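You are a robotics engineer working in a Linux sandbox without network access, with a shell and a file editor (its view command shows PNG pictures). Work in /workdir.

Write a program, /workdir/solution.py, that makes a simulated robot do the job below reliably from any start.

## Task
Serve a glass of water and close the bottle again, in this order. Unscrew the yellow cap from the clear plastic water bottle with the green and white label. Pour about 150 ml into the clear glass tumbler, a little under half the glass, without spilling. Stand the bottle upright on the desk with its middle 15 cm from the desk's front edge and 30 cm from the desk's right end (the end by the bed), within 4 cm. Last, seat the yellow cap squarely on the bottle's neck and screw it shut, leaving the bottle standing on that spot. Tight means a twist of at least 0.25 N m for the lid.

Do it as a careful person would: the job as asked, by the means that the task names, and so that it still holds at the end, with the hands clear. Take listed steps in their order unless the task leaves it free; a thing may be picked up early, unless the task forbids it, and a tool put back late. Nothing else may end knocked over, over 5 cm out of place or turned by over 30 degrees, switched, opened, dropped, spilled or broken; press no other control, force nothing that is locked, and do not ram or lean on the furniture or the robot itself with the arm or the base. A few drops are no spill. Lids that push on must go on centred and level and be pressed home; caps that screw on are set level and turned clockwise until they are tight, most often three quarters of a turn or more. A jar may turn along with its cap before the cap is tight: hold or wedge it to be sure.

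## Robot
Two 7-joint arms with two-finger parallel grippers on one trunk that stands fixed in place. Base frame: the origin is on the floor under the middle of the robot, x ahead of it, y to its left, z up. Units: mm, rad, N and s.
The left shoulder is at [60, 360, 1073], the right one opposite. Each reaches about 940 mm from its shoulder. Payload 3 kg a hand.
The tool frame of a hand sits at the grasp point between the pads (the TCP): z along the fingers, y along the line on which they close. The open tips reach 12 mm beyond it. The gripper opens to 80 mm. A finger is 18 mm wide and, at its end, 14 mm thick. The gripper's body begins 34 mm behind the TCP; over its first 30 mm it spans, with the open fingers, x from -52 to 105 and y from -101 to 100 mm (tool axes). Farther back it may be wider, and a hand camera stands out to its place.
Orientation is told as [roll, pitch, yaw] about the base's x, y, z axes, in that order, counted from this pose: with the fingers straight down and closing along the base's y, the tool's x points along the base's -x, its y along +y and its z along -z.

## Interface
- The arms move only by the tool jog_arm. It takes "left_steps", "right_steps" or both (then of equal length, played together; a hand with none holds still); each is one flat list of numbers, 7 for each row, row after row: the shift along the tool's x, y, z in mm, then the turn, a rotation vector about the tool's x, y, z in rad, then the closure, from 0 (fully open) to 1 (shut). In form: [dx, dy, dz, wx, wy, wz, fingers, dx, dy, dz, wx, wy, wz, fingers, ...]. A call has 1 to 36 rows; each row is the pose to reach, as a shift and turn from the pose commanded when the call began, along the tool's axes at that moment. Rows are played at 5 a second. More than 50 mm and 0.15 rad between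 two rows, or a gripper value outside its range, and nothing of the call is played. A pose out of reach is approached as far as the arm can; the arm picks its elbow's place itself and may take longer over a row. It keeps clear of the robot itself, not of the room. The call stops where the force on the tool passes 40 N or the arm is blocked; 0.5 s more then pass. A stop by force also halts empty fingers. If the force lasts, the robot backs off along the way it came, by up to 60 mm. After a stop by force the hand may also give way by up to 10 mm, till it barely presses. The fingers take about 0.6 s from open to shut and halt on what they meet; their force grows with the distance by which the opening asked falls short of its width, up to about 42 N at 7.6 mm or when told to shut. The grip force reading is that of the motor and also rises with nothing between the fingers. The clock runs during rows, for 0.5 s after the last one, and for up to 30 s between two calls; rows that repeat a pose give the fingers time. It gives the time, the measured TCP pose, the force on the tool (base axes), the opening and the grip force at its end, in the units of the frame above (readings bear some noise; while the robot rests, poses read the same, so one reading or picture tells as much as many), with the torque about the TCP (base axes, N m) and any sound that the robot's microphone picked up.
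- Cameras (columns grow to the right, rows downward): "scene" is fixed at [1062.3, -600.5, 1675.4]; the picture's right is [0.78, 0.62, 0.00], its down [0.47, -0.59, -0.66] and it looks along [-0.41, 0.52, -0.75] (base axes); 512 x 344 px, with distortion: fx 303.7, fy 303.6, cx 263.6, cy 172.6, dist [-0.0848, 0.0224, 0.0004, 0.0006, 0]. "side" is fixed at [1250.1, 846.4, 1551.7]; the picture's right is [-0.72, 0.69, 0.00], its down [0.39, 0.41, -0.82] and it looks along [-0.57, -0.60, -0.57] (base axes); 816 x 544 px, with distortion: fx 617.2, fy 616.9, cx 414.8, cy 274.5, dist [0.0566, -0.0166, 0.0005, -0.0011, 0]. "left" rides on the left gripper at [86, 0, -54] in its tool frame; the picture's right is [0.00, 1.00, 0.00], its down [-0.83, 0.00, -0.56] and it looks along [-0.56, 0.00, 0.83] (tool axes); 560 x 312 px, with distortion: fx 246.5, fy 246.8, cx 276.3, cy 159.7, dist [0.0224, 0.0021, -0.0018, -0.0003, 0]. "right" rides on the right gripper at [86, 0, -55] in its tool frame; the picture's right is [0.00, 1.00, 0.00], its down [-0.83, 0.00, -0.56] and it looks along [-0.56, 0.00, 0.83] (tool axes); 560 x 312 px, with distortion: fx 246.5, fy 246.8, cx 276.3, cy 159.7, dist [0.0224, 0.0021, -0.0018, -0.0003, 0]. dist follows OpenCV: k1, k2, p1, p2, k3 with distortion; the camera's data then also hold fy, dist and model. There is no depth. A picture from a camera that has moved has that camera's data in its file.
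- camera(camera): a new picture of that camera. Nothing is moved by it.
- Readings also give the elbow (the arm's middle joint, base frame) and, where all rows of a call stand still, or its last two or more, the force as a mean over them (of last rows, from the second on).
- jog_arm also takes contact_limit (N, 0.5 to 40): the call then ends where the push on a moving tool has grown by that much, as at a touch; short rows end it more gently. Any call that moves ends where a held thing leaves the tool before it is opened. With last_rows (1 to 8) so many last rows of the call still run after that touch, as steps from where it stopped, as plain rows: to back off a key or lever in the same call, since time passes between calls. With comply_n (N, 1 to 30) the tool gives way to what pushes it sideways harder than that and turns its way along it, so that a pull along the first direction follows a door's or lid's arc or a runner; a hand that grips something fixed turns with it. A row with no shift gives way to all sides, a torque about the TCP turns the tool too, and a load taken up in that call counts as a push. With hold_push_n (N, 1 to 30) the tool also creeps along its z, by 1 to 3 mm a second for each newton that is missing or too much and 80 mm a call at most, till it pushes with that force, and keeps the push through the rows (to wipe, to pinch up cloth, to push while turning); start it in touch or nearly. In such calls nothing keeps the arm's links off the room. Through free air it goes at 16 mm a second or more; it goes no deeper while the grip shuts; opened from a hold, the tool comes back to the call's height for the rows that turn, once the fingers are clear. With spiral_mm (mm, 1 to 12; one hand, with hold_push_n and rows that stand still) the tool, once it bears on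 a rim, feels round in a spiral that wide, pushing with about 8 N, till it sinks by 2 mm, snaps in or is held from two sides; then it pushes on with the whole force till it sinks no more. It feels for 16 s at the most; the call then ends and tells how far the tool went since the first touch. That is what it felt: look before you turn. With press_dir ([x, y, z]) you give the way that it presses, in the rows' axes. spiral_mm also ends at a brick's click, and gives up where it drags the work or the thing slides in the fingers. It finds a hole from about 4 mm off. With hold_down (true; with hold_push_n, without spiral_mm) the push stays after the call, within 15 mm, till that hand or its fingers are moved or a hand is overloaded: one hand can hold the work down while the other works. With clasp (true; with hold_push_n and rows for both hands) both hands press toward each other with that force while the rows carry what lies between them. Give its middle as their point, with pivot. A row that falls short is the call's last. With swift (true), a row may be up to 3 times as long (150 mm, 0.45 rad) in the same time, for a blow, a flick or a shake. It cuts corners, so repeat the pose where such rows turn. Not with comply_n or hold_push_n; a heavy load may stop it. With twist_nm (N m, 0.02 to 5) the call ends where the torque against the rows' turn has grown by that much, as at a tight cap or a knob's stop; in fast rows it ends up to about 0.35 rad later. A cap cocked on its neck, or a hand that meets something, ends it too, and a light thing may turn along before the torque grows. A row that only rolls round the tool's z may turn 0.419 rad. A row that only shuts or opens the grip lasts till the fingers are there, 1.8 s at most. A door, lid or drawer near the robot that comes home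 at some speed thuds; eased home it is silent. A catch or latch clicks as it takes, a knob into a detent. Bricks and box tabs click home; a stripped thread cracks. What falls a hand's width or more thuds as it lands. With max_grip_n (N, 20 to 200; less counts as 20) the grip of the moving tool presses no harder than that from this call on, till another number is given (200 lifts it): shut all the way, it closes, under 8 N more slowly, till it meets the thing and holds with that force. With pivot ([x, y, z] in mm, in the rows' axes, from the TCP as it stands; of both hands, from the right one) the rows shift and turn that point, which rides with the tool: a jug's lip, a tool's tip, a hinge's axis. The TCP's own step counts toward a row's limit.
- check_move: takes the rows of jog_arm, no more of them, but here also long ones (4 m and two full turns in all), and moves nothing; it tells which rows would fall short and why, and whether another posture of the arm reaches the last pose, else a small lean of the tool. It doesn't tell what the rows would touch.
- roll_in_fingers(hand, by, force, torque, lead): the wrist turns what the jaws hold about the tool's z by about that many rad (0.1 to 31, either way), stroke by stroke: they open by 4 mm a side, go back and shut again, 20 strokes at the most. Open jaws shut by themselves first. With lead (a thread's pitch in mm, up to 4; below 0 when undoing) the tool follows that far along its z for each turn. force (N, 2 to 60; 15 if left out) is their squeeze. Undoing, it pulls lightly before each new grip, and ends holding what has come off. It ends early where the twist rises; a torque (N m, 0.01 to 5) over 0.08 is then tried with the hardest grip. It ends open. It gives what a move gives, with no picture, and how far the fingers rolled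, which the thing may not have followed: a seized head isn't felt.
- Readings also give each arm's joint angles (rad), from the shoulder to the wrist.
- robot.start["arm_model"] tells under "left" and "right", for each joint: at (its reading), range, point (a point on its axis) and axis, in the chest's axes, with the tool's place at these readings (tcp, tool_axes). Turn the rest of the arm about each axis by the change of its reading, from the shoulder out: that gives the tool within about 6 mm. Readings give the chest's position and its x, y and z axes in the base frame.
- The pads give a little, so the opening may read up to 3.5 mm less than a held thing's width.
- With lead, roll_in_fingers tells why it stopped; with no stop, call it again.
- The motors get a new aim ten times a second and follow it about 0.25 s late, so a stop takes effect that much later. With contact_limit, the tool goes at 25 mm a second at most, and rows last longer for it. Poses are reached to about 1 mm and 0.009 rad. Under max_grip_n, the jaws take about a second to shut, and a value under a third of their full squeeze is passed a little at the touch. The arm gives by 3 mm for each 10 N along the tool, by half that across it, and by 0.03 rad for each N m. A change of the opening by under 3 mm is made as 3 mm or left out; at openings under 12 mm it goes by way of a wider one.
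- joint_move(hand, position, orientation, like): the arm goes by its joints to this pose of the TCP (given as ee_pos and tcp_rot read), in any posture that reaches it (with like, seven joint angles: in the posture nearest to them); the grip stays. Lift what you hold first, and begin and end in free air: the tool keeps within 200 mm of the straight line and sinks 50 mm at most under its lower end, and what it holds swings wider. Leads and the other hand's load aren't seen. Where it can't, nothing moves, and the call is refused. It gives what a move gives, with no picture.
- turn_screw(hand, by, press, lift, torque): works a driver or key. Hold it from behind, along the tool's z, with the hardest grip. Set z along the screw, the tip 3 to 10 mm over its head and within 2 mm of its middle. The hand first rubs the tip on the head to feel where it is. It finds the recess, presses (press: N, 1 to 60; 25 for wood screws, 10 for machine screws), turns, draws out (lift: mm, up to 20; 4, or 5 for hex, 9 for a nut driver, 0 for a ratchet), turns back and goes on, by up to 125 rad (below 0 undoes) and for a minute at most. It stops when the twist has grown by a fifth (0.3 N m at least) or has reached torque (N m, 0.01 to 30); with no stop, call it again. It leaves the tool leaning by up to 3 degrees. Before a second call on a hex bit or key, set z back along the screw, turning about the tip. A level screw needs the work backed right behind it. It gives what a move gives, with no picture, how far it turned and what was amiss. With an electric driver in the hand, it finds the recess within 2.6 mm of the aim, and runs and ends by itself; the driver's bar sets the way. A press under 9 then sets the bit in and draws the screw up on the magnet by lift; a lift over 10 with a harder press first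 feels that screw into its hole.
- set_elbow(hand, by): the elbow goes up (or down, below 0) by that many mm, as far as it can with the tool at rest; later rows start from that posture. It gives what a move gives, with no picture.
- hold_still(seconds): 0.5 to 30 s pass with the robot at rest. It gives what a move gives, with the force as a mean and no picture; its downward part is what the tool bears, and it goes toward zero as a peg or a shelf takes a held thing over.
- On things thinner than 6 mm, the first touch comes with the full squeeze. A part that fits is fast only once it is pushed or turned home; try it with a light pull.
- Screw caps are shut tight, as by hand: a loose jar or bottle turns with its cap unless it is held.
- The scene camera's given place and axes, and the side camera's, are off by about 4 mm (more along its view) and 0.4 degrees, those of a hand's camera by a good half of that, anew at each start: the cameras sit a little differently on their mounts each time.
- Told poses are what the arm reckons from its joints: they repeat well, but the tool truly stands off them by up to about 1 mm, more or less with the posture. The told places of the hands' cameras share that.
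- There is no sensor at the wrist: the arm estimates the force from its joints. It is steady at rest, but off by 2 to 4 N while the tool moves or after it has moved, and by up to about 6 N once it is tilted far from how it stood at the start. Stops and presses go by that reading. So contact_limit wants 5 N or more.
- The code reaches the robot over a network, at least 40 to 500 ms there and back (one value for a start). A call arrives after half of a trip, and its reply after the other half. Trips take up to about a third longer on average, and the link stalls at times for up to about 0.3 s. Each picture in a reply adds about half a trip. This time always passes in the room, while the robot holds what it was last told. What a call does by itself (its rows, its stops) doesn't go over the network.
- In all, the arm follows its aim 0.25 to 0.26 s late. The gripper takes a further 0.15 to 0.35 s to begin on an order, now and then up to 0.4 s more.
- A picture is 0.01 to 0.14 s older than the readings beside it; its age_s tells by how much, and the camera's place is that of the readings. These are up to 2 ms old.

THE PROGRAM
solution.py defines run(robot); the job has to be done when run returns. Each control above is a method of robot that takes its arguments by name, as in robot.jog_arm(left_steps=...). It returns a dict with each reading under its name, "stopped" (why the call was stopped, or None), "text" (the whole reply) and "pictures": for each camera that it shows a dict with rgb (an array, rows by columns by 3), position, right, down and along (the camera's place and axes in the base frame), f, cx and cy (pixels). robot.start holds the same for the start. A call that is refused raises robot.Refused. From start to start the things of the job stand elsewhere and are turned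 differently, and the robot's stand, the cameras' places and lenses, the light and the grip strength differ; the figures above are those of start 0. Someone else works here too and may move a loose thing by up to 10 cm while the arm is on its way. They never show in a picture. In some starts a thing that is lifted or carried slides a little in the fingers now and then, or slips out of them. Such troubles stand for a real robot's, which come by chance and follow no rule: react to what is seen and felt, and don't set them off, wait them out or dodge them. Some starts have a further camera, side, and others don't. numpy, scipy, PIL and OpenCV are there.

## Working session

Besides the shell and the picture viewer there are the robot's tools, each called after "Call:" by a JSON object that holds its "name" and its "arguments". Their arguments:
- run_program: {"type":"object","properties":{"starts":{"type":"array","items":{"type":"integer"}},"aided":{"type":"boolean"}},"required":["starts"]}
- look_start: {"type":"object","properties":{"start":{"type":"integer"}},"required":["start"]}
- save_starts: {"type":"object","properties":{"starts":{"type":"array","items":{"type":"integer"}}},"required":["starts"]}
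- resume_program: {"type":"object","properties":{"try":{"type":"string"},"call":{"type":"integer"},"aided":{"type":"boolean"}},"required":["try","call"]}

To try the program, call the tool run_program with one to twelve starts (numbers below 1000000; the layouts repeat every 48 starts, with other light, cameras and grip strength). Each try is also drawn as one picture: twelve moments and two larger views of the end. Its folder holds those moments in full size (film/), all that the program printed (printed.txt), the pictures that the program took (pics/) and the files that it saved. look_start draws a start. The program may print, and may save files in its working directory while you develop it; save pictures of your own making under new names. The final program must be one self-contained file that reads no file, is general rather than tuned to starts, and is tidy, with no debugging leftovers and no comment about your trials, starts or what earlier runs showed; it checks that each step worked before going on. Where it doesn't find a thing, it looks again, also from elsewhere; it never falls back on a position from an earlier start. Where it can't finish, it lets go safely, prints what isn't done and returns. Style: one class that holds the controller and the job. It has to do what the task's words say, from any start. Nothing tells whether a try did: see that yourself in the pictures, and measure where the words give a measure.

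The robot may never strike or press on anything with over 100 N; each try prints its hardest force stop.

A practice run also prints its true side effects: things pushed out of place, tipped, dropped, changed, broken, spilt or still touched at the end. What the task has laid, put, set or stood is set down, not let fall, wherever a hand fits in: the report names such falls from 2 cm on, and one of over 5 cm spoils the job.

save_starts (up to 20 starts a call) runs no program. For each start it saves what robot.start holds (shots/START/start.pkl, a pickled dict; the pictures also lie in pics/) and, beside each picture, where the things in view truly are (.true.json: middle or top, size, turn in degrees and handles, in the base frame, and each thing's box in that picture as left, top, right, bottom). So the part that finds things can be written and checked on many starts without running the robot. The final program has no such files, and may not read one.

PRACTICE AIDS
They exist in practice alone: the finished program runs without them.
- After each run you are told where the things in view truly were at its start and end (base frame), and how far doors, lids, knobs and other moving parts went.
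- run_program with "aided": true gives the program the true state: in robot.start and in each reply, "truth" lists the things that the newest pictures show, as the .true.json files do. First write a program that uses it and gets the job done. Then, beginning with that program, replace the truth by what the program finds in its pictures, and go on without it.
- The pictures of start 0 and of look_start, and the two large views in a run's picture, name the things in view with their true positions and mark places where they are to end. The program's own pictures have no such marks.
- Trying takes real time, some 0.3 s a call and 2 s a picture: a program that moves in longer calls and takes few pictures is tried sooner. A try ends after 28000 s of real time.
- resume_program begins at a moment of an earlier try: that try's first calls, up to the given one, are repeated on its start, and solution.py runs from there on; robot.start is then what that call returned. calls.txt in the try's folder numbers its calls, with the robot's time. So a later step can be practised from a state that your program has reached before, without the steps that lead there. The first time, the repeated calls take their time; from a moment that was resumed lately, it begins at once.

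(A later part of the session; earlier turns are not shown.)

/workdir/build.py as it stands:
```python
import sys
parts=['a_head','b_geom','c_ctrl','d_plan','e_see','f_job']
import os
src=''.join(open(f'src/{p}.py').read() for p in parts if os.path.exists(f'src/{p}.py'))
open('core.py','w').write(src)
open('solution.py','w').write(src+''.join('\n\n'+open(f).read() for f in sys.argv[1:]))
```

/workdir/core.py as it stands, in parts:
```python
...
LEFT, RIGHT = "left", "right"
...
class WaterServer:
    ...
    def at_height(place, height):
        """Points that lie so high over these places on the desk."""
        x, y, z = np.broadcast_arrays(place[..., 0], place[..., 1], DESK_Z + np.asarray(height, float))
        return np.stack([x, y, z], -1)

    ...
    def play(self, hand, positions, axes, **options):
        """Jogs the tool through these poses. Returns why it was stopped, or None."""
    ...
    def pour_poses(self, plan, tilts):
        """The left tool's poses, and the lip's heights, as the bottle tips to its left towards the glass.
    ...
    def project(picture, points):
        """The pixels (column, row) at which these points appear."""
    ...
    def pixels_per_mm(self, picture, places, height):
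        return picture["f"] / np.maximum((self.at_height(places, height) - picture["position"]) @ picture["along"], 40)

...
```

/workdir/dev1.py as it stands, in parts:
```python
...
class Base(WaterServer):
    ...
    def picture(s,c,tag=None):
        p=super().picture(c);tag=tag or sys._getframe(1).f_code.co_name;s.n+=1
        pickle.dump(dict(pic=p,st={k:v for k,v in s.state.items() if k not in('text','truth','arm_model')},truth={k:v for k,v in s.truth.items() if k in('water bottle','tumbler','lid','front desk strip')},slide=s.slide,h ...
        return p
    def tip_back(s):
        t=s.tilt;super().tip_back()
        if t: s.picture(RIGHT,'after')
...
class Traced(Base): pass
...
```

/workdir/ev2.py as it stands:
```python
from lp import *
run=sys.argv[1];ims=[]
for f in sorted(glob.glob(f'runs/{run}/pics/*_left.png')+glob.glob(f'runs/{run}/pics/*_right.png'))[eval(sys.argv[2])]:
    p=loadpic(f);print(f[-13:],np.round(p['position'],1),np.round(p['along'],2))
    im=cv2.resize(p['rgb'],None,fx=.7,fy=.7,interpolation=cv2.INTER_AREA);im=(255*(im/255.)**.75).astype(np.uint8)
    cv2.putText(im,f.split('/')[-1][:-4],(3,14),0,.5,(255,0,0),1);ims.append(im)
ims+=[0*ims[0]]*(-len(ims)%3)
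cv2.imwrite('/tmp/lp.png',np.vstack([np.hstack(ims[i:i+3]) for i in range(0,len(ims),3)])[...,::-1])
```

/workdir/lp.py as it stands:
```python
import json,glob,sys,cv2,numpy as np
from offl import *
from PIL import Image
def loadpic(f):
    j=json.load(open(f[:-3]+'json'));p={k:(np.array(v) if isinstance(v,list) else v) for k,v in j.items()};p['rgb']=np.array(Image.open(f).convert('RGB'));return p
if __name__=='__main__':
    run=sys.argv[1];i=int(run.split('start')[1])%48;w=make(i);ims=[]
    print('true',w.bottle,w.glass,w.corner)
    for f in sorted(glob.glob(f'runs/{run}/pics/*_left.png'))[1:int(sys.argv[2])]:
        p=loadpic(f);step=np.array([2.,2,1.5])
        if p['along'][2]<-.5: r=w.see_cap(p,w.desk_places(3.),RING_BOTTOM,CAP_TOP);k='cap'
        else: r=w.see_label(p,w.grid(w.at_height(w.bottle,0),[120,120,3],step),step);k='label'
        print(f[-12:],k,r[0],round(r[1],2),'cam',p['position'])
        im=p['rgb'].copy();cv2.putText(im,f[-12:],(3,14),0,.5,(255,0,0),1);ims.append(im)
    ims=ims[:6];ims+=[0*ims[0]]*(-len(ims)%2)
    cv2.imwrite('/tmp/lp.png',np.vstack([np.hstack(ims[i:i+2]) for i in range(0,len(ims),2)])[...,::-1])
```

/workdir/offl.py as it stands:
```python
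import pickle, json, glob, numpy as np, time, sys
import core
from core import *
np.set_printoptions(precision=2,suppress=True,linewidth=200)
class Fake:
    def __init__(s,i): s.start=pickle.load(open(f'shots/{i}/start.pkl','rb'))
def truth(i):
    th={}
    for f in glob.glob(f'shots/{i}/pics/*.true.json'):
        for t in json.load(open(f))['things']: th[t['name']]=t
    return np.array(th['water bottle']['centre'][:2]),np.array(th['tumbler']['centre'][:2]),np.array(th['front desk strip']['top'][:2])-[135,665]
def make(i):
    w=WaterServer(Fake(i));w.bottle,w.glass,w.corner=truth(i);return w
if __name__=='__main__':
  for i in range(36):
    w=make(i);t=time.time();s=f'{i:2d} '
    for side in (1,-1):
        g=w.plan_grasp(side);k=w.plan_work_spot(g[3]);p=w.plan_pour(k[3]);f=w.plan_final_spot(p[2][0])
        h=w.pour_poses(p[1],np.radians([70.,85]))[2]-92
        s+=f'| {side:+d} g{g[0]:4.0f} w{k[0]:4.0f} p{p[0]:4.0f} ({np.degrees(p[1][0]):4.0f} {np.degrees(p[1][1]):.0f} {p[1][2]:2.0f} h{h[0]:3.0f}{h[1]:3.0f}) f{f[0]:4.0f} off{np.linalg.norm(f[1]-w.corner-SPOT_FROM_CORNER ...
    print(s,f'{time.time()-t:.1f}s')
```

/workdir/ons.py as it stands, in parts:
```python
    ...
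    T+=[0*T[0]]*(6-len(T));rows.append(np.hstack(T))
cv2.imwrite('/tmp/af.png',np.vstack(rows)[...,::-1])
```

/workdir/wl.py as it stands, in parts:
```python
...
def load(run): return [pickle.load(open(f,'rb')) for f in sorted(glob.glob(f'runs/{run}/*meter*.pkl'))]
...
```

```bash
cd /workdir && python3 build.py && cmp solution.py final_v5.py; for s in 272 285 202 249; do head -2 runs/057_start$s/printed.txt | cut -c1-300; done; grep -E "sight_held|carry|regrip|set_down|plan_pour|meter|>>" runs/057_start272/log.txt | cut -c1-220 | head -60; ls runs/057_start272 runs/057_start272/pics | head -120 | tr '\n' ' '; grep -n "def see_label" -A42 solution.py
```

```text
plan [-67.84  80.  ] 0.0 first [6.69 0.47 3.75] {'name': 'water bottle', 'centre': [605.0, 94.0, 904.0], 'size': [64.0, 64.0, 213.0], 'yaw': 90.0, 'tilt': 60, 'foot_top_z': [814.0, 993.0]}
t 120.4 tilt 62.0 true 62 centre err [-0.23  6.59  1.52] lip [-14.12  -0.39  69.28] glass err [-1.75 -0.41  0.  ] slide 3.4 poured 0 open 58.6
plan [-43.28  80.  ] 0.0 first [4.91 0.42 2.46] {'name': 'water bottle', 'centre': [699.0, -34.0, 901.0], 'size': [64.0, 64.0, 213.0], 'yaw': -8.0, 'tilt': 60, 'foot_top_z': [810.0, 991.0]}
t 140.0 tilt 62.0 true 62 centre err [-0.51  0.15 -0.79] lip [-13.49   0.93  68.85] glass err [-1.54  1.06  0.  ] slide 0.0 poured 0 open 58.0
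plan [-55.69  80.  ] 0.0 first [ 4.81 -0.17  2.74] {'name': 'water bottle', 'centre': [627.0, -68.0, 901.0], 'size': [64.0, 64.0, 213.0], 'yaw': 159.0, 'tilt': 59, 'foot_top_z': [810.0, 993.0]}
t 123.9 tilt 62.0 true 61 centre err [ 2.14 -2.61  0.13] lip [-13.33  -2.15  70.39] glass err [-1.39 -2.79  0.  ] slide 1.5 poured 0 open 58.0
plan [-56.06  80.  ] 0.0 first [ 7.01  0.03 -1.91] {'name': 'water bottle', 'centre': [653.0, 20.0, 902.0], 'size': [64.0, 64.0, 213.0], 'yaw': 40.0, 'tilt': 60, 'foot_top_z': [817.0, 986.0]}
t 166.8 tilt 62.0 true 62 centre err [ 1.9  -1.92 -0.58] lip [-11.95   1.2   69.14] glass err [0.56 1.24 0.  ] slide 1.3 poured 0 open 57.8
  #5 plan_pour -> (11.00, [-0.8  1.4  0. ], ..) 
  #5 plan_pour -> (11.00, [0.1 1.4 0. ], ..) 
  #10 sight_held_bottle -> ([6.7 0.8 3.8], 0.88) open 58.8 true [-6.3  0.7 -0.1] 0
carry t=38.1 [630.   9.] -1.02
  #12 sight_held_bottle -> ([6.7 1.1 0.7], 0.87) open 58.4 true [-6.9 -0.1 -2.4] 0
#12 carry -> True 
set_down t=57.8
   >> t 60.0 stopped in row 8 (left hand): the force on the tool changed by as much as was asked L [628.2, 12.0, 915.0] 58.4 R [714.0, -16.8, 1090.2] 80.0
   >> t 92.4 fingers rolled: -6.458 | strokes: 3 | stopped: it has come off its thread and is still held L [627.7, 11.9, 915.9] 58.4 R [626.3, 14.6, 1002.5] 30.7
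  #16 plan_pour -> (11.00, [-1.2  1.4  0. ], ..) 
  carry t=102.9 [615.3  54.5] -1.18
    #18 sight_held_bottle -> ([6.7 1.6 1.1], 0.86) open 58.4 true [-6.5  0.4 -2.4] 1
  #18 carry -> True 
  #20 sight_held_bottle -> ([ 6.7 -1.3  0.3], 0.54) open 58.6 true [-6.3 -0.2 -2.5] 60
  meter t=119.3
  #42 meter -> None poured 149 level 55.0 149
runs/057_start272: 001_look_down_right.pkl 002_look_down_right.pkl 003_look_down_left.pkl 004_find_glass_right.pkl 005_find_glass_right.pkl 006_glass_stays_right.pkl 007_sight_bottle_left.pkl 008_sight_bottle_left.pkl 009_sight_bottle_left.pkl 010_sight_held_bottle_left.pkl 011_glass_stays_right.pkl 012_sight_held_bottle_left.pkl 013_sight_shut_cap_right.pkl 014_sight_shut_cap_right.pkl 015_unscrew_right.pkl 016_sight_cap_right.pkl 017_glass_stays_right.pkl 018_sight_held_bottle_left.pkl 019_glass_stays_right.pkl 020_sight_held_bottle_left.pkl 021_meter_right.pkl 022_meter_right.pkl 023_meter_right.pkl 024_meter_right.pkl 025_meter_right.pkl 026_meter_right.pkl 027_meter_right.pkl 028_meter_right.pkl 029_meter_right.pkl 030_meter_right.pkl 031_meter_right.pkl 032_meter_right.pkl 033_meter_right.pkl 034_meter_right.pkl 035_meter_right.pkl 036_meter_right.pkl 037_meter_right.pkl 038_meter_right.pkl 039_meter_right.pkl 040_meter_right.pkl 041_meter_right.pkl 042_meter_right.pkl 043_meter_left.pkl 044_after_right.pkl calls.txt film film.png log.txt pics printed.txt solution.py  runs/057_start272/pics: 000_left.json 000_left.png 000_right.json 000_right.png 000_scene.json 000_scene.png 000_side.json 000_side.png 002_right.json 002_right.png 004_right.json 004_right.png 007_left.json 007_left.png 011_right.json 011_right.png 013_right.json 013_right.png 016_right.json 016_right.png 020_left.json 020_left.png 022_left.json 022_left.png 025_left.json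 025_left.png 028_left.json 028_left.png 031_right.json 031_right.png 047_left.json 047_left.png 051_right.json 051_right.png 054_right.json 054_right.png 061_right.json 061_right.png 067_right.json 067_right.png 070_right.json 070_right.png 074_left.json 074_left.png 076_right.json 076_right.png 080_left.json 080_left.png 081_right.json 081_right.png 083_right.json 083_right.png 086_right.json 086_right.png 088_right.json 088_right.png 090_right.json 090_right.png 092_right.json 092_right.png 094_right.json 094_right.png 096_right.json 096_right.png 098_right.json 098_right.png 920:    def see_label(self, picture, feet, step, whole):
921-        """The one of these points at which the bottle's foot is, and how well its label shows there (0 to 1).
922-
923-        It goes by the label's green lower edge and, where the whole label is in view, by its top line and its sides.
924-        """
925-        colours = self.log_colours(picture, dark=10)
926-        greenness = colours[..., 1] - np.maximum(colours[..., 0], colours[..., 2])
927-        band, line = np.clip((greenness - 0.06) / 0.35, 0, 1), np.clip(greenness / 0.15, 0, 1)
928-        front, ends = np.linspace(-0.9, 0.9, 21), np.array([-1, 1])
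929-
930-        def score(feet, margin):
931-            shown = functools.partial(self.on_label, picture, feet=feet, shares=front, inset=0)
932-            lower = (shown(band, heights=LABEL_BOTTOM + margin) - shown(band, heights=LABEL_BOTTOM - margin)).mean(1)
933-            heights = LABEL_BOTTOM + np.array([2, 11, 20, 28, 36, 45] if whole else [2, 10, 14])[:, None, None]
934-            inner, outer = (shown(colours if whole else band, shares=ends, inset=inset, heights=heights)
935-                            for inset in (margin, -margin))
936-            if not whole:
937-                return (lower + (inner.max(0) - outer.max(0)).mean(1)) / 2
938-            under, on, over = (shown(line, heights=LABEL_TOP + offset) for offset in (-3, 0, 3))
939-            sides = np.tanh(np.linalg.norm(inner - outer, axis=-1) / 0.5).mean((0, 2))
940-            return 0.35 * lower + 0.3 * (on - np.maximum(under, over)).mean(1) + 0.35 * sides
941-
942-        foot, clearness = self.search(lambda feet: score(feet, 1.6), feet, step, peaks=3)
943-        return self.search(lambda feet: score(feet, 0.7), self.grid(foot, 2.1 * step, step / 4), step / 4)[0], clearness
944-
945-    def far_wall(self, picture, first):
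946-        """The glass's far wall, unrolled: a row for each of LEVELS, as bright as it would be in the first picture."""
947-        around = self.way(self.bearing(self.glass - picture["position"][:2]) + np.radians(np.linspace(-50, 50, 41)))
948-        radii = np.interp(LEVELS, [WELL_FLOOR, GLASS_HEIGHT], WELL_RADII)
949-        points = self.at_height(self.glass + radii[:, None, None] * around, LEVELS[:, None])
950-        colours = self.log_colours(picture)
951-        gain = np.median((colours - self.log_colours(first))[::4, ::4], axis=(0, 1))
952-        return self.sample(colours, self.project(picture, points)) - gain
953-
954-    @staticmethod
955-    def water_level(walls, last_level):
956-        """How high the water stands: up to there the far wall has changed over these pictures, and above it not."""
957-        changed = np.clip((np.linalg.norm(walls[-1] - np.array(walls[:-1]), axis=-1) - 0.04) / 0.08, 0, 1).mean(-1)
958-        levels = LEVELS[(LEVELS > WELL_FLOOR) & (LEVELS < 70)]
959-        over, rise = LEVELS[:, None] - levels - 1, levels - max(last_level, WELL_FLOOR)
960-        wet, dry = (over <= 0) & (over > -4), (over > 0) * np.exp(-over / 8)
961-        edges = (changed @ (wet / wet.sum(0) - dry / dry.sum(0))).max(0) + 0.14 * (np.abs(rise - 4) < 6)
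962-        return min(levels[np.argmax(edges)], max(last_level, WELL_FLOOR) + 16) if edges.max() > 0.4 else last_level
```

```bash
cd /workdir && awk '$2>150 && $2<162' runs/057_start285/calls.txt; python3 - <<'EOF'
import pickle,numpy as np
s=pickle.load(open('shots/45/start.pkl','rb'))
import glob
d=pickle.load(open(sorted(glob.glob('runs/057_start285/*meter_right.pkl'))[8],'rb'));print(d['own'],d['slide'],d['st']['t'])
open('dev_trk_head.py','w').write('ARM='+repr(s['arm_model'])+'\n')
EOF
cat > dev_trk.py <<'EOF'
def run(robot):
    robot.start.setdefault('arm_model',ARM)
    s=Traced(robot)
    s.corner=np.array([620.,-480]);s.glass=np.array([788.3,33.7]);s.holding=True;s.closure={LEFT:1.,RIGHT:0.}
    s.pour_plan=np.array([np.radians(-43.28),np.radians(80),0.]);s.tilt=np.radians(76)
    def to(deg,rows):
        s.play(LEFT,*s.pour_poses(s.pour_plan,np.linspace(s.tilt,np.radians(deg),rows+1)[1:])[:2]);s.tilt=np.radians(deg);s.picture(RIGHT,'t');print(deg,s.state['t'])
    for deg,rows in SEQ: to(deg,rows)
    s.tip_back()
EOF
echo "SEQ=[(78,2)]+[(78+.2*k,2) for k in range(1,13)]" > dev_seq.py; python3 build.py dev1.py dev_trk_head.py dev_seq.py dev_trk.py
```

```text
73 150.2 s camera
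74 151.7 s jog_arm
75 152.2 s camera
76 153.7 s jog_arm
77 154.1 s camera
78 155.7 s jog_arm
79 156.1 s camera
80 157.6 s jog_arm
81 158.1 s camera
82 159.6 s jog_arm
83 160.0 s camera
84 161.5 s jog_arm
{'mirrored': False, 'glass': array([787.13165356,  31.9259961 ]), 'bottle': array([695.7478001 , -36.22817711]), 'cap': array([ 757.78, -356.42]), 'corner': array([ 624. , -476.8]), 'level': 0.0, 'poured': np.float64(0.0), 'tilt': np.float64(1.327197551196597), 'first_hold': array([4.9125  , 0.424125, 2.4625  ])} 0.0 153.7
```

```bash
cd /workdir && sed -i 's/788.3,33.7/787.13,31.93/; s/620.,-480/624.,-476.8/' dev_trk.py && python3 build.py dev1.py dev_trk_head.py dev_seq.py dev_trk.py
```

```text
(no output)
```

Call:
{"name": "resume_program", "arguments": {"try": "057_start285", "call": 77}}

```text
start 285: the program ran to its end; ended at 185 s after 28 calls; force stops 0; side effects: water is still touched; picture: runs/058_start285/film.png
truly, at the start (base frame, mm): water bottle middle [702.0, 161.0, 886.0], turned 4.0 degrees; tumbler middle [789.0, 32.0, 826.0], turned 18.0 degrees; front desk strip top [755.0, 185.0, 780.0], turned -90.0 degrees; lid middle [702.0, 161.0, 990.0], turned 4.0 degrees
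truly, at the end (base frame, mm): water bottle middle [696.0, -36.0, 906.0], turned 10.0 degrees; tumbler middle [789.0, 32.0, 826.0], turned 18.0 degrees; front desk strip top [755.0, 185.0, 780.0], turned -90.0 degrees; lid middle [756.0, -356.0, 786.0], turned -24.0 degrees; lower blue folder cover middle [1074.0, -113.0, 796.0], turned to -0.0 degrees (shut 0.0, open 178.0); lower blue folder middle [1073.0, -113.0, 794.0], turned -86.0 degrees; pink rag middle [969.0, -367.0, 788.0], its own corners [[887.0, -301.0, 781.0], [935.0, -423.0, 781.0], [1046.0, -442.0, 785.0], [1047.0, -290.0, 781.0]], 46% lying open; upper blue folder cover middle [1089.0, -106.0, 801.0], turned to -0.0 degrees (shut 0.0, open 178.0); upper blue folder middle [1088.0, -106.0, 799.0], turned -86.0 degrees; video lead middle [1057.0, 4.0, 784.0]; bottom paper sheet middle [1088.0, -37.0, 805.0], its own corners [[976.0, 53.0, 794.0], [989.0, -142.0, 795.0], [1200.0, -128.0, 816.0], [1186.0, 68.0, 815.0]], 100% lying open; top paper sheet middle [1089.0, -36.0, 806.0], its own corners [[974.0, 51.0, 794.0], [994.0, -144.0, 796.0], [1204.0, -122.0, 817.0], [1183.0, 73.0, 815.0]], 100% lying open; middle paper sheet middle [1090.0, -35.0, 806.0], its own corners [[972.0, 48.0, 794.0], [998.0, -146.0, 797.0], [1207.0, -117.0, 817.0], [1181.0, 77.0, 815.0]], 100% lying open; yellow folder cover middle [1121.0, -103.0, 807.0], turned to -0.0 degrees (shut 0.0, open 178.0); yellow folder middle [1120.0, -103.0, 805.0], turned -84.0 degrees; keyboard cord middle [1138.0, -230.0, 789.0]
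truly, parts that move: lower blue folder cover turns from 0 (shut) to 178 (open) degrees: -0 at the start, -0 to -0 on the way, -0 at the end; upper blue folder cover turns from 0 (shut) to 178 (open) degrees: -0 at the start, -0 to -0 on the way, -0 at the end; yellow folder cover turns from 0 (shut) to 178 (open) degrees: -0 at the start, -0 to -0 on the way, -0 at the end; number pad zero key slides from 0 (shut) to 3 (open) mm: -0 at the start, -0 to -0 on the way, -0 at the end; right key slides from 0 (shut) to 3 (open) mm: -0 at the start, -0 to -0 on the way, -0 at the end; down key slides from 0 (shut) to 3 (open) mm: -0 at the start, -0 to -0 on the way, -0 at the end; number pad dot key slides from 0 (shut) to 3 (open) mm: -0 at the start, -0 to -0 on the way, -0 at the end; left key slides from 0 (shut) to 3 (open) mm: -0 at the start, -0 to -0 on the way, -0 at the end
78 155.7
78.2 157.6
78.4 159.6
78.6 161.5
78.8 163.7
79.0 165.6
79.2 167.5
79.4 169.5
79.6 171.5
79.8 173.6
80.0 175.6
80.2 177.5
80.4 179.4
```

```bash
cd /workdir && python3 build.py && cat > trk.py <<'EOF'
from lp import *
rows=[]
for run in sys.argv[1:]:
    run='runs/'+run;i=int(run.split('start')[1])%48;w=make(i);g=w.glass.copy()
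    F=sorted(glob.glob(f'{run}/pics/*_right.png'));T=[]
    for f in [F[k] for k in np.linspace(1,len(F)-1,6).round().astype(int)]:
        p=loadpic(f);u,v=w.project(p,w.at_height(g,70)).astype(int);k=w.pixels_per_mm(p,g,80);a,b=int(75*k),int(105*k)
        im=cv2.resize(np.ascontiguousarray(np.pad(p['rgb'],((150,150),(150,150),(0,0)))[v+150-b:v+150+b,u+150-a:u+150+a][::-1,::-1]),(300,420),interpolation=cv2.INTER_CUBIC)
        im=(255*(im/255.)**0.7).astype(np.uint8);cv2.putText(im,run[5:]+' '+f.split('/')[-1][:3],(3,14),0,.5,(255,0,0),1);T.append(im)
    rows.append(np.hstack(T))
cv2.imwrite('/tmp/af.png',np.vstack(rows)[...,::-1])
EOF
python3 trk.py 058_start285
```

```text
(no output)
```

View /tmp/af.png

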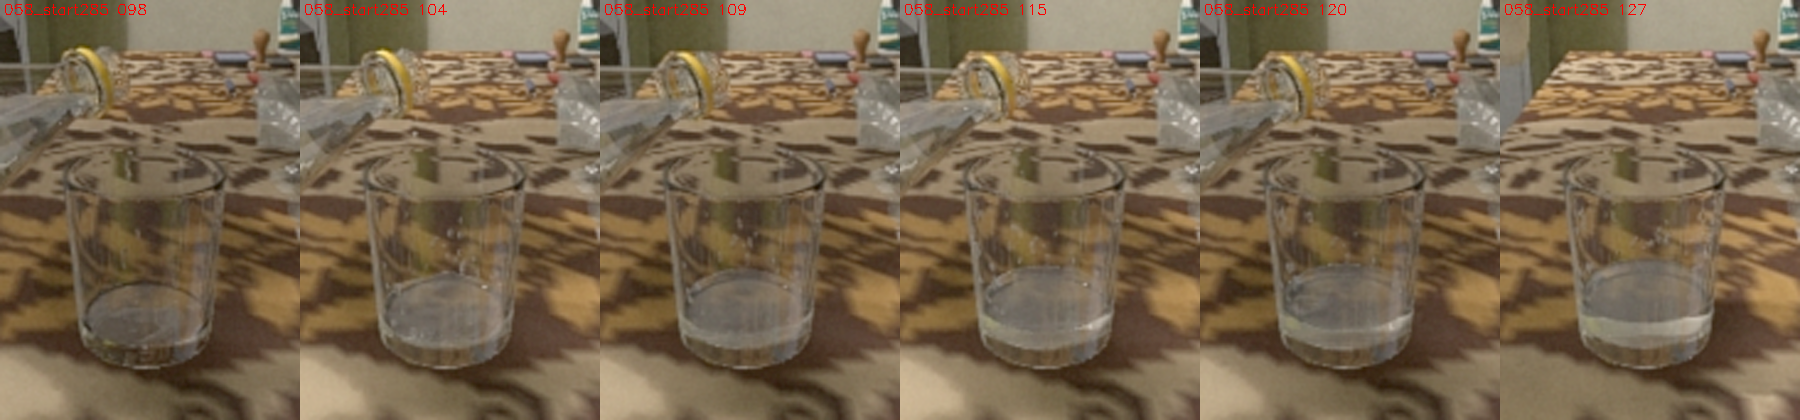

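```bash
cd /workdir && python3 build.py && cmp solution.py final_v5.py && echo same; python3 - <<'EOF'
import glob,json,numpy as np
for run in sorted(glob.glob('runs/05[56]_*')):
    F=sorted(glob.glob(f'{run}/pics/*_right.json')+glob.glob(f'{run}/pics/*_left.json'));s=''
    for f in F[2:]:
        j=json.load(open(f));z=j['position'][2];a=j['along'][2]
        s+=('c' if z<890 else 'r') if 'right' in f.split('/')[-1] else ('L' if z<870 else 'l')
    print(run[5:],s)
EOF
```

```text
same
055_start199 rrlllrLLLLrLrrrcrLLLLrLrlrrrrrrrrrrrrrrrrrrrrrLLLLLcrrrrr
055_start249 rrlrrrLLLLrLLLLrLrrrcrLrlrrrrrrrrrrrrrrrrrrrrLLLLLcrrrrr
055_start253 rrlrrrLLLLrLrrrcrLrlrrrrrrrrrrrrrrrrrrrrrLLLLLcrrrrr
055_start256 rrlrrrLLLLrLrrrcrLrlrrrrrrrrrrrrrrrrrrrLLLLLLLLcrrrrr
055_start258 rrlrrrLLLLrLLLLrLrrrcrLLLLrLrlrrrrrrrrrrrrrrrrrrLLLLLcrrrrr
055_start260 rrlrrrLLLLrLLLLrLLLLrLrrrcrLrlrrrrrrrrrrrrrrrrrrrLLLLLLLLLcrrrrr
055_start262 rrlrrrLLLLrLLLLrLrrrcrLrlrrrrrrrrrrrrrrrrrrrrrLLLLLcrrrrrr
055_start263 rrlrrrLLLLrLrrrcrLrlLLLLrLrlrrrrrrrrrrrrrrrrrrrrLLLLLcrrrrr
055_start265 rrlrrrLLLLrLrrrcrLrlrrrrrrrrrrrrrrrrrrrrLLLLLcrrrrr
055_start266 rrlrrrLLLLrLrrrcrLrlrrrrrrrrrrrrrrrrrrrrLLLLLcrrrrr
055_start267 rrlrrrLLLLrLrrrcrLrlrrrrrrrrrrrrrrrrrrrrrLLLLLcrrrrr
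055_start268 rrlrrrLLLLrLrrrrrccrLrlrrrrrrrrrrrrrrrrrrrrrLLLLLLLLLcrrrrr
056_start269 rrlrrrLLLLrLrrrcrLrlrrrrrrrrrrrrrrrrrrrrLLLLLcrrrrr
056_start270 rrlrrrLLLLrLLLLrLrrrcrLrlrrrrrrrrrrrrrrrrrrLLLLLcrrrrr
056_start271 rrlrrrLLLLrLrrrcrLrlrrrrrrrrrrrrrrrrrrrrrrLLLLLcrrrrr
056_start272 rrlrrrLLLLrLrrrcrLrlrrrrrrrrrrrrrrrrrrrrrrrrrrLLLLLLLLcrrrrr
056_start273 rrlrrrLLLLrLLrrrcrLrlrrrrrrrrrrrrrrrrrrrLLLLLcrrrrr
056_start274 rrlrrrLLLLrLLLLrLrrrcrLrlrrrrrrrrrrrrrrrrrrLLLLLcrrrrrr
056_start275 rrlrrrLLLLrLrrrcrLrlrrrrrrrrrrrrrrrrrrrrrLLLLLcrrcrrcrrcccrrcrrrrr
056_start279 rrlllrLLLLrLrrrcrLrlrrrrrrrrrrrrrrrrrrrLLLLLcrrrrr
056_start280 rrlllrLLLLrLrrrcrLrlrrrrrrrrrrrrrrrrrrrrrLLLLLcrrrrr
056_start281 rrlrrrLLLLrLrrrcrLrlrrrrrrrrrrrrrrrrrrrrLLLLLcrrrrr
056_start283 rrlrrrLLLLrLrrrcrLrlrrrrrrrrrrrrrrrrrrrrLLLLLcrrrrr
056_start285 rrlrrrLLLLrLrrrcrLrlrrrrrrrrrrrrrrrrrrLLLLLcrrrrr
```

Call:
{"name": "run_program", "arguments": {"starts": [286,287,288,296]}}

```text
start 286: the program ran to its end; ended at 318 s after 189 calls; force stops 0; side effects: none; picture: runs/059_start286/film.png
truly, at the start (base frame, mm): water bottle middle [825.0, 64.0, 886.0], turned 1.0 degrees; tumbler middle [919.0, -181.0, 826.0], turned 149.0 degrees; front desk strip top [805.0, 185.0, 780.0], turned -90.0 degrees; lid middle [825.0, 64.0, 990.0], turned 1.0 degrees
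truly, at the end (base frame, mm): water bottle middle [806.0, -173.0, 886.0], turned -17.0 degrees; tumbler middle [919.0, -181.0, 826.0], turned 149.0 degrees; front desk strip top [805.0, 185.0, 780.0], turned -90.0 degrees; lid middle [806.0, -173.0, 990.0], turned 59.0 degrees
truly, parts that move: lower blue folder cover turns from 0 (shut) to 178 (open) degrees: -0 at the start, -0 to -0 on the way, -0 at the end; upper blue folder cover turns from 0 (shut) to 178 (open) degrees: -0 at the start, -0 to -0 on the way, -0 at the end; yellow folder cover turns from 0 (shut) to 178 (open) degrees: -0 at the start, -0 to -0 on the way, -0 at the end; number pad zero key slides from 0 (shut) to 3 (open) mm: -0 at the start, -0 to -0 on the way, -0 at the end; right key slides from 0 (shut) to 3 (open) mm: -0 at the start, -0 to -0 on the way, -0 at the end; number pad enter key slides from 0 (shut) to 3 (open) mm: -0 at the start, -0 to -0 on the way, -0 at the end

start 287: the program ran to its end; ended at 267 s after 166 calls; force stops 0; side effects: none; picture: runs/059_start287/film.png
truly, at the start (base frame, mm): water bottle middle [775.0, 489.0, 886.0], turned -23.0 degrees; tumbler middle [681.0, 165.0, 826.0], turned -32.0 degrees; front desk strip top [755.0, 235.0, 780.0], turned -90.0 degrees; lid middle [775.0, 489.0, 990.0], turned -23.0 degrees
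truly, at the end (base frame, mm): water bottle middle [771.0, -141.0, 886.0], turned -69.0 degrees; tumbler middle [681.0, 165.0, 826.0], turned -32.0 degrees; front desk strip top [755.0, 235.0, 780.0], turned -90.0 degrees; lid middle [771.0, -141.0, 990.0], turned 1.0 degrees
truly, parts that move: socket one switch turns from -11 (shut) to 11 (open) degrees: -11 at the start, -11 to -11 on the way, -11 at the end; socket two switch turns from -11 (shut) to 11 (open) degrees: -11 at the start, -11 to -11 on the way, -11 at the end; socket three switch turns from -11 (shut) to 11 (open) degrees: -11 at the start, -11 to -11 on the way, -11 at the end; lower blue folder cover turns from 0 (shut) to 178 (open) degrees: -0 at the start, -0 to -0 on the way, -0 at the end; upper blue folder cover turns from 0 (shut) to 178 (open) degrees: -0 at the start, -0 to -0 on the way, -0 at the end; number pad zero key slides from 0 (shut) to 3 (open) mm: -0 at the start, -0 to -0 on the way, -0 at the end; right key slides from 0 (shut) to 3 (open) mm: -0 at the start, -0 to -0 on the way, -0 at the end; number pad dot key slides from 0 (shut) to 3 (open) mm: -0 at the start, -0 to -0 on the way, -0 at the end

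start 288: the program ran to its end; ended at 280 s after 191 calls; force stops 0; side effects: none; picture: runs/059_start288/film.png
truly, at the start (base frame, mm): water bottle middle [736.0, 247.0, 886.0], turned 18.0 degrees; tumbler middle [823.0, -245.0, 826.0], turned 112.0 degrees; front desk strip top [705.0, 135.0, 780.0], turned -90.0 degrees; lid middle [736.0, 247.0, 990.0], turned 18.0 degrees
truly, at the end (base frame, mm): water bottle middle [718.0, -231.0, 886.0], turned 7.0 degrees; tumbler middle [823.0, -245.0, 826.0], turned 112.0 degrees; front desk strip top [705.0, 135.0, 780.0], turned -90.0 degrees; lid middle [718.0, -231.0, 990.0], turned 73.0 degrees
truly, parts that move: lower blue folder cover turns from 0 (shut) to 178 (open) degrees: -0 at the start, -0 to -0 on the way, -0 at the end; upper blue folder cover turns from 0 (shut) to 178 (open) degrees: -0 at the start, -0 to -0 on the way, -0 at the end; yellow folder cover turns from 0 (shut) to 178 (open) degrees: -0 at the start, -0 to -0 on the way, -0 at the end; right ctrl key slides from 0 (shut) to 3 (open) mm: -0 at the start, -0 to -0 on the way, -0 at the end; left key slides from 0 (shut) to 3 (open) mm: -0 at the start, -0 to -0 on the way, -0 at the end; down key slides from 0 (shut) to 3 (open) mm: -0 at the start, -0 to -0 on the way, -0 at the end; right key slides from 0 (shut) to 3 (open) mm: -0 at the start, -0 to -0 on the way, -0 at the end; number pad zero key slides from 0 (shut) to 3 (open) mm: -0 at the start, -0 to -0 on the way, -0 at the end

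start 296: the program ran to its end; ended at 225 s after 142 calls; force stops 0; side effects: none; picture: runs/059_start296/film.png
truly, at the start (base frame, mm): water bottle middle [715.0, 103.0, 886.0], turned 150.0 degrees; tumbler middle [861.0, -8.0, 826.0], turned -75.0 degrees; front desk strip top [805.0, 135.0, 780.0], turned -90.0 degrees; lid middle [715.0, 103.0, 990.0], turned 150.0 degrees
truly, at the end (base frame, mm): water bottle middle [795.0, -206.0, 886.0], turned 131.0 degrees; tumbler middle [861.0, -8.0, 826.0], turned -75.0 degrees; front desk strip top [805.0, 135.0, 780.0], turned -90.0 degrees; lid middle [795.0, -206.0, 990.0], turned -123.0 degrees
truly, parts that move: lower blue folder cover turns from 0 (shut) to 178 (open) degrees: -0 at the start, -0 to -0 on the way, -0 at the end; upper blue folder cover turns from 0 (shut) to 178 (open) degrees: -0 at the start, -0 to -0 on the way, -0 at the end; number pad zero key slides from 0 (shut) to 3 (open) mm: -0 at the start, -0 to -0 on the way, -0 at the end; number pad dot key slides from 0 (shut) to 3 (open) mm: -0 at the start, -0 to -0 on the way, -0 at the end; number pad enter key slides from 0 (shut) to 3 (open) mm: -0 at the start, -0 to -0 on the way, -0 at the end; number pad one key slides from 0 (shut) to 3 (open) mm: -0 at the start, -0 to -0 on the way, -0 at the end; yellow folder cover turns from 0 (shut) to 178 (open) degrees: -0 at the start, -0 to -0 on the way, -0 at the end
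```

```bash
cd /workdir && cmp solution.py final_v5.py && echo same; cat runs/059_*/printed.txt; python3 wl2.py 'runs/059_*'; python3 - <<'EOF'
import glob,json,numpy as np
R={286:((806,-173),(805,185)),287:((771,-141),(755,235)),288:((718,-231),(705,135)),296:((795,-206),(805,135))}
print({k:round(float(np.linalg.norm(np.subtract(a,np.add(b,(15,-365)))))) for k,(a,b) in R.items()})
for run in sorted(glob.glob('runs/059_*')):
    F=sorted(glob.glob(f'{run}/pics/*_right.json')+glob.glob(f'{run}/pics/*_left.json'));s=''
    for f in F[2:]:
        j=json.load(open(f));z=j['position'][2]
        s+=('c' if z<890 else 'r') if 'right' in f.split('/')[-1] else ('L' if z<870 else 'l')
    print(run[5:],s)
EOF
python3 ev2.py 055_start268 "slice(14,23)" >/dev/null
```

```text
same
{286: 16, 287: 11, 288: 2, 296: 35}
059_start286 rrlrrrLLLLrLrrrclcccclclclllllllllllllllllllllccLLLLLLLLcrrrrr
059_start287 rrlllrLLLLrLrrrcrLrlrrrrrrrrrrrrrrrrrrrrrrLLLLLcrrrrrr
059_start288 rrlrrrLLLLrLLLLrLrrrcrLLLLLLLLLLLLLLrlrrrrrrrrrrrrrrrrrrrrrrLLLLLLLLcrrrrr
059_start296 rrlrrrLLLLrLrrrcrLrlrrrrrrrrrrrrrrrrrrrrrLLLLLcrrrrr
```

View /tmp/af.png

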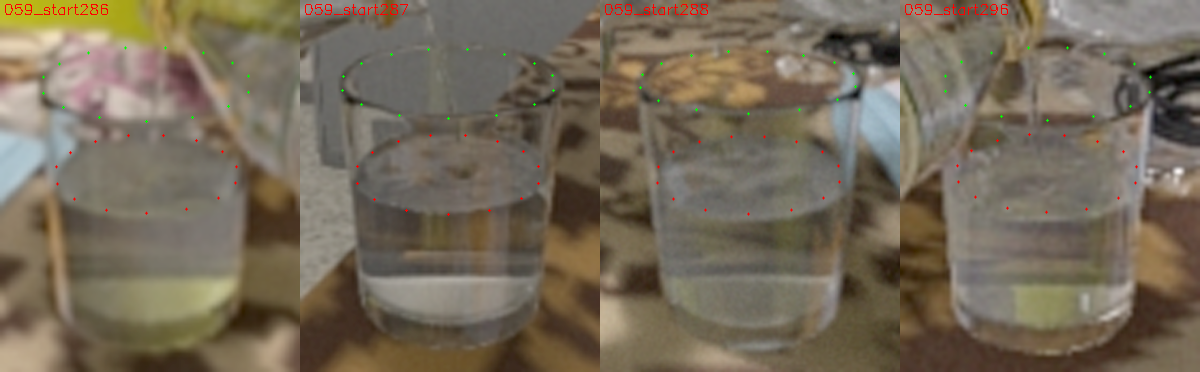

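View /tmp/lp.png

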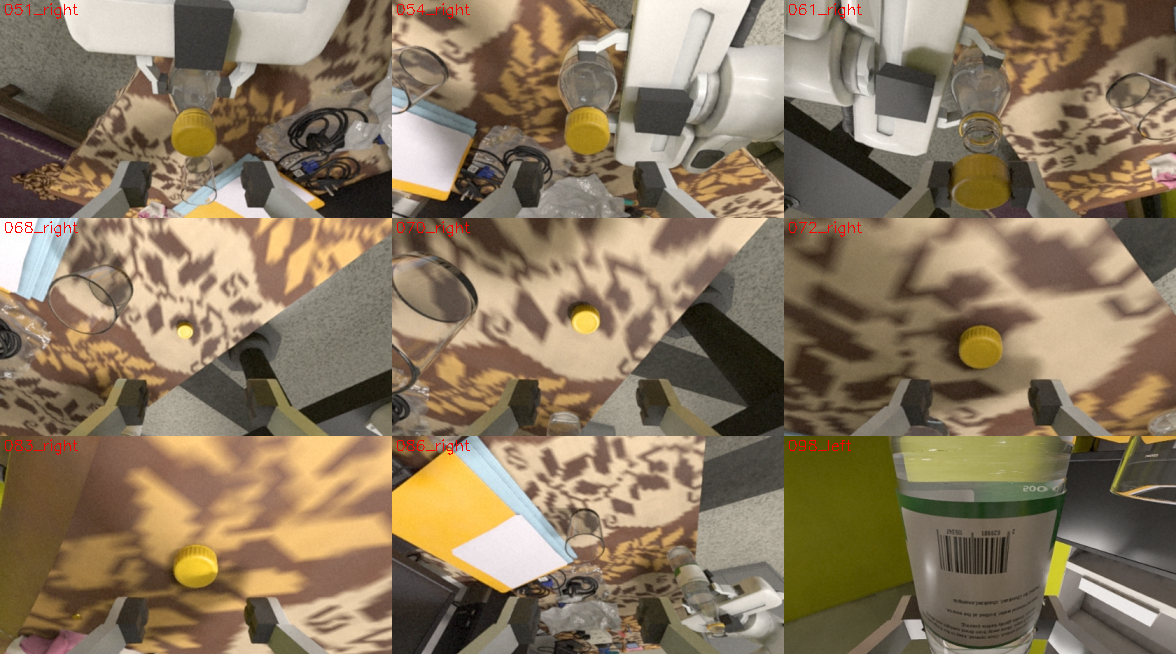

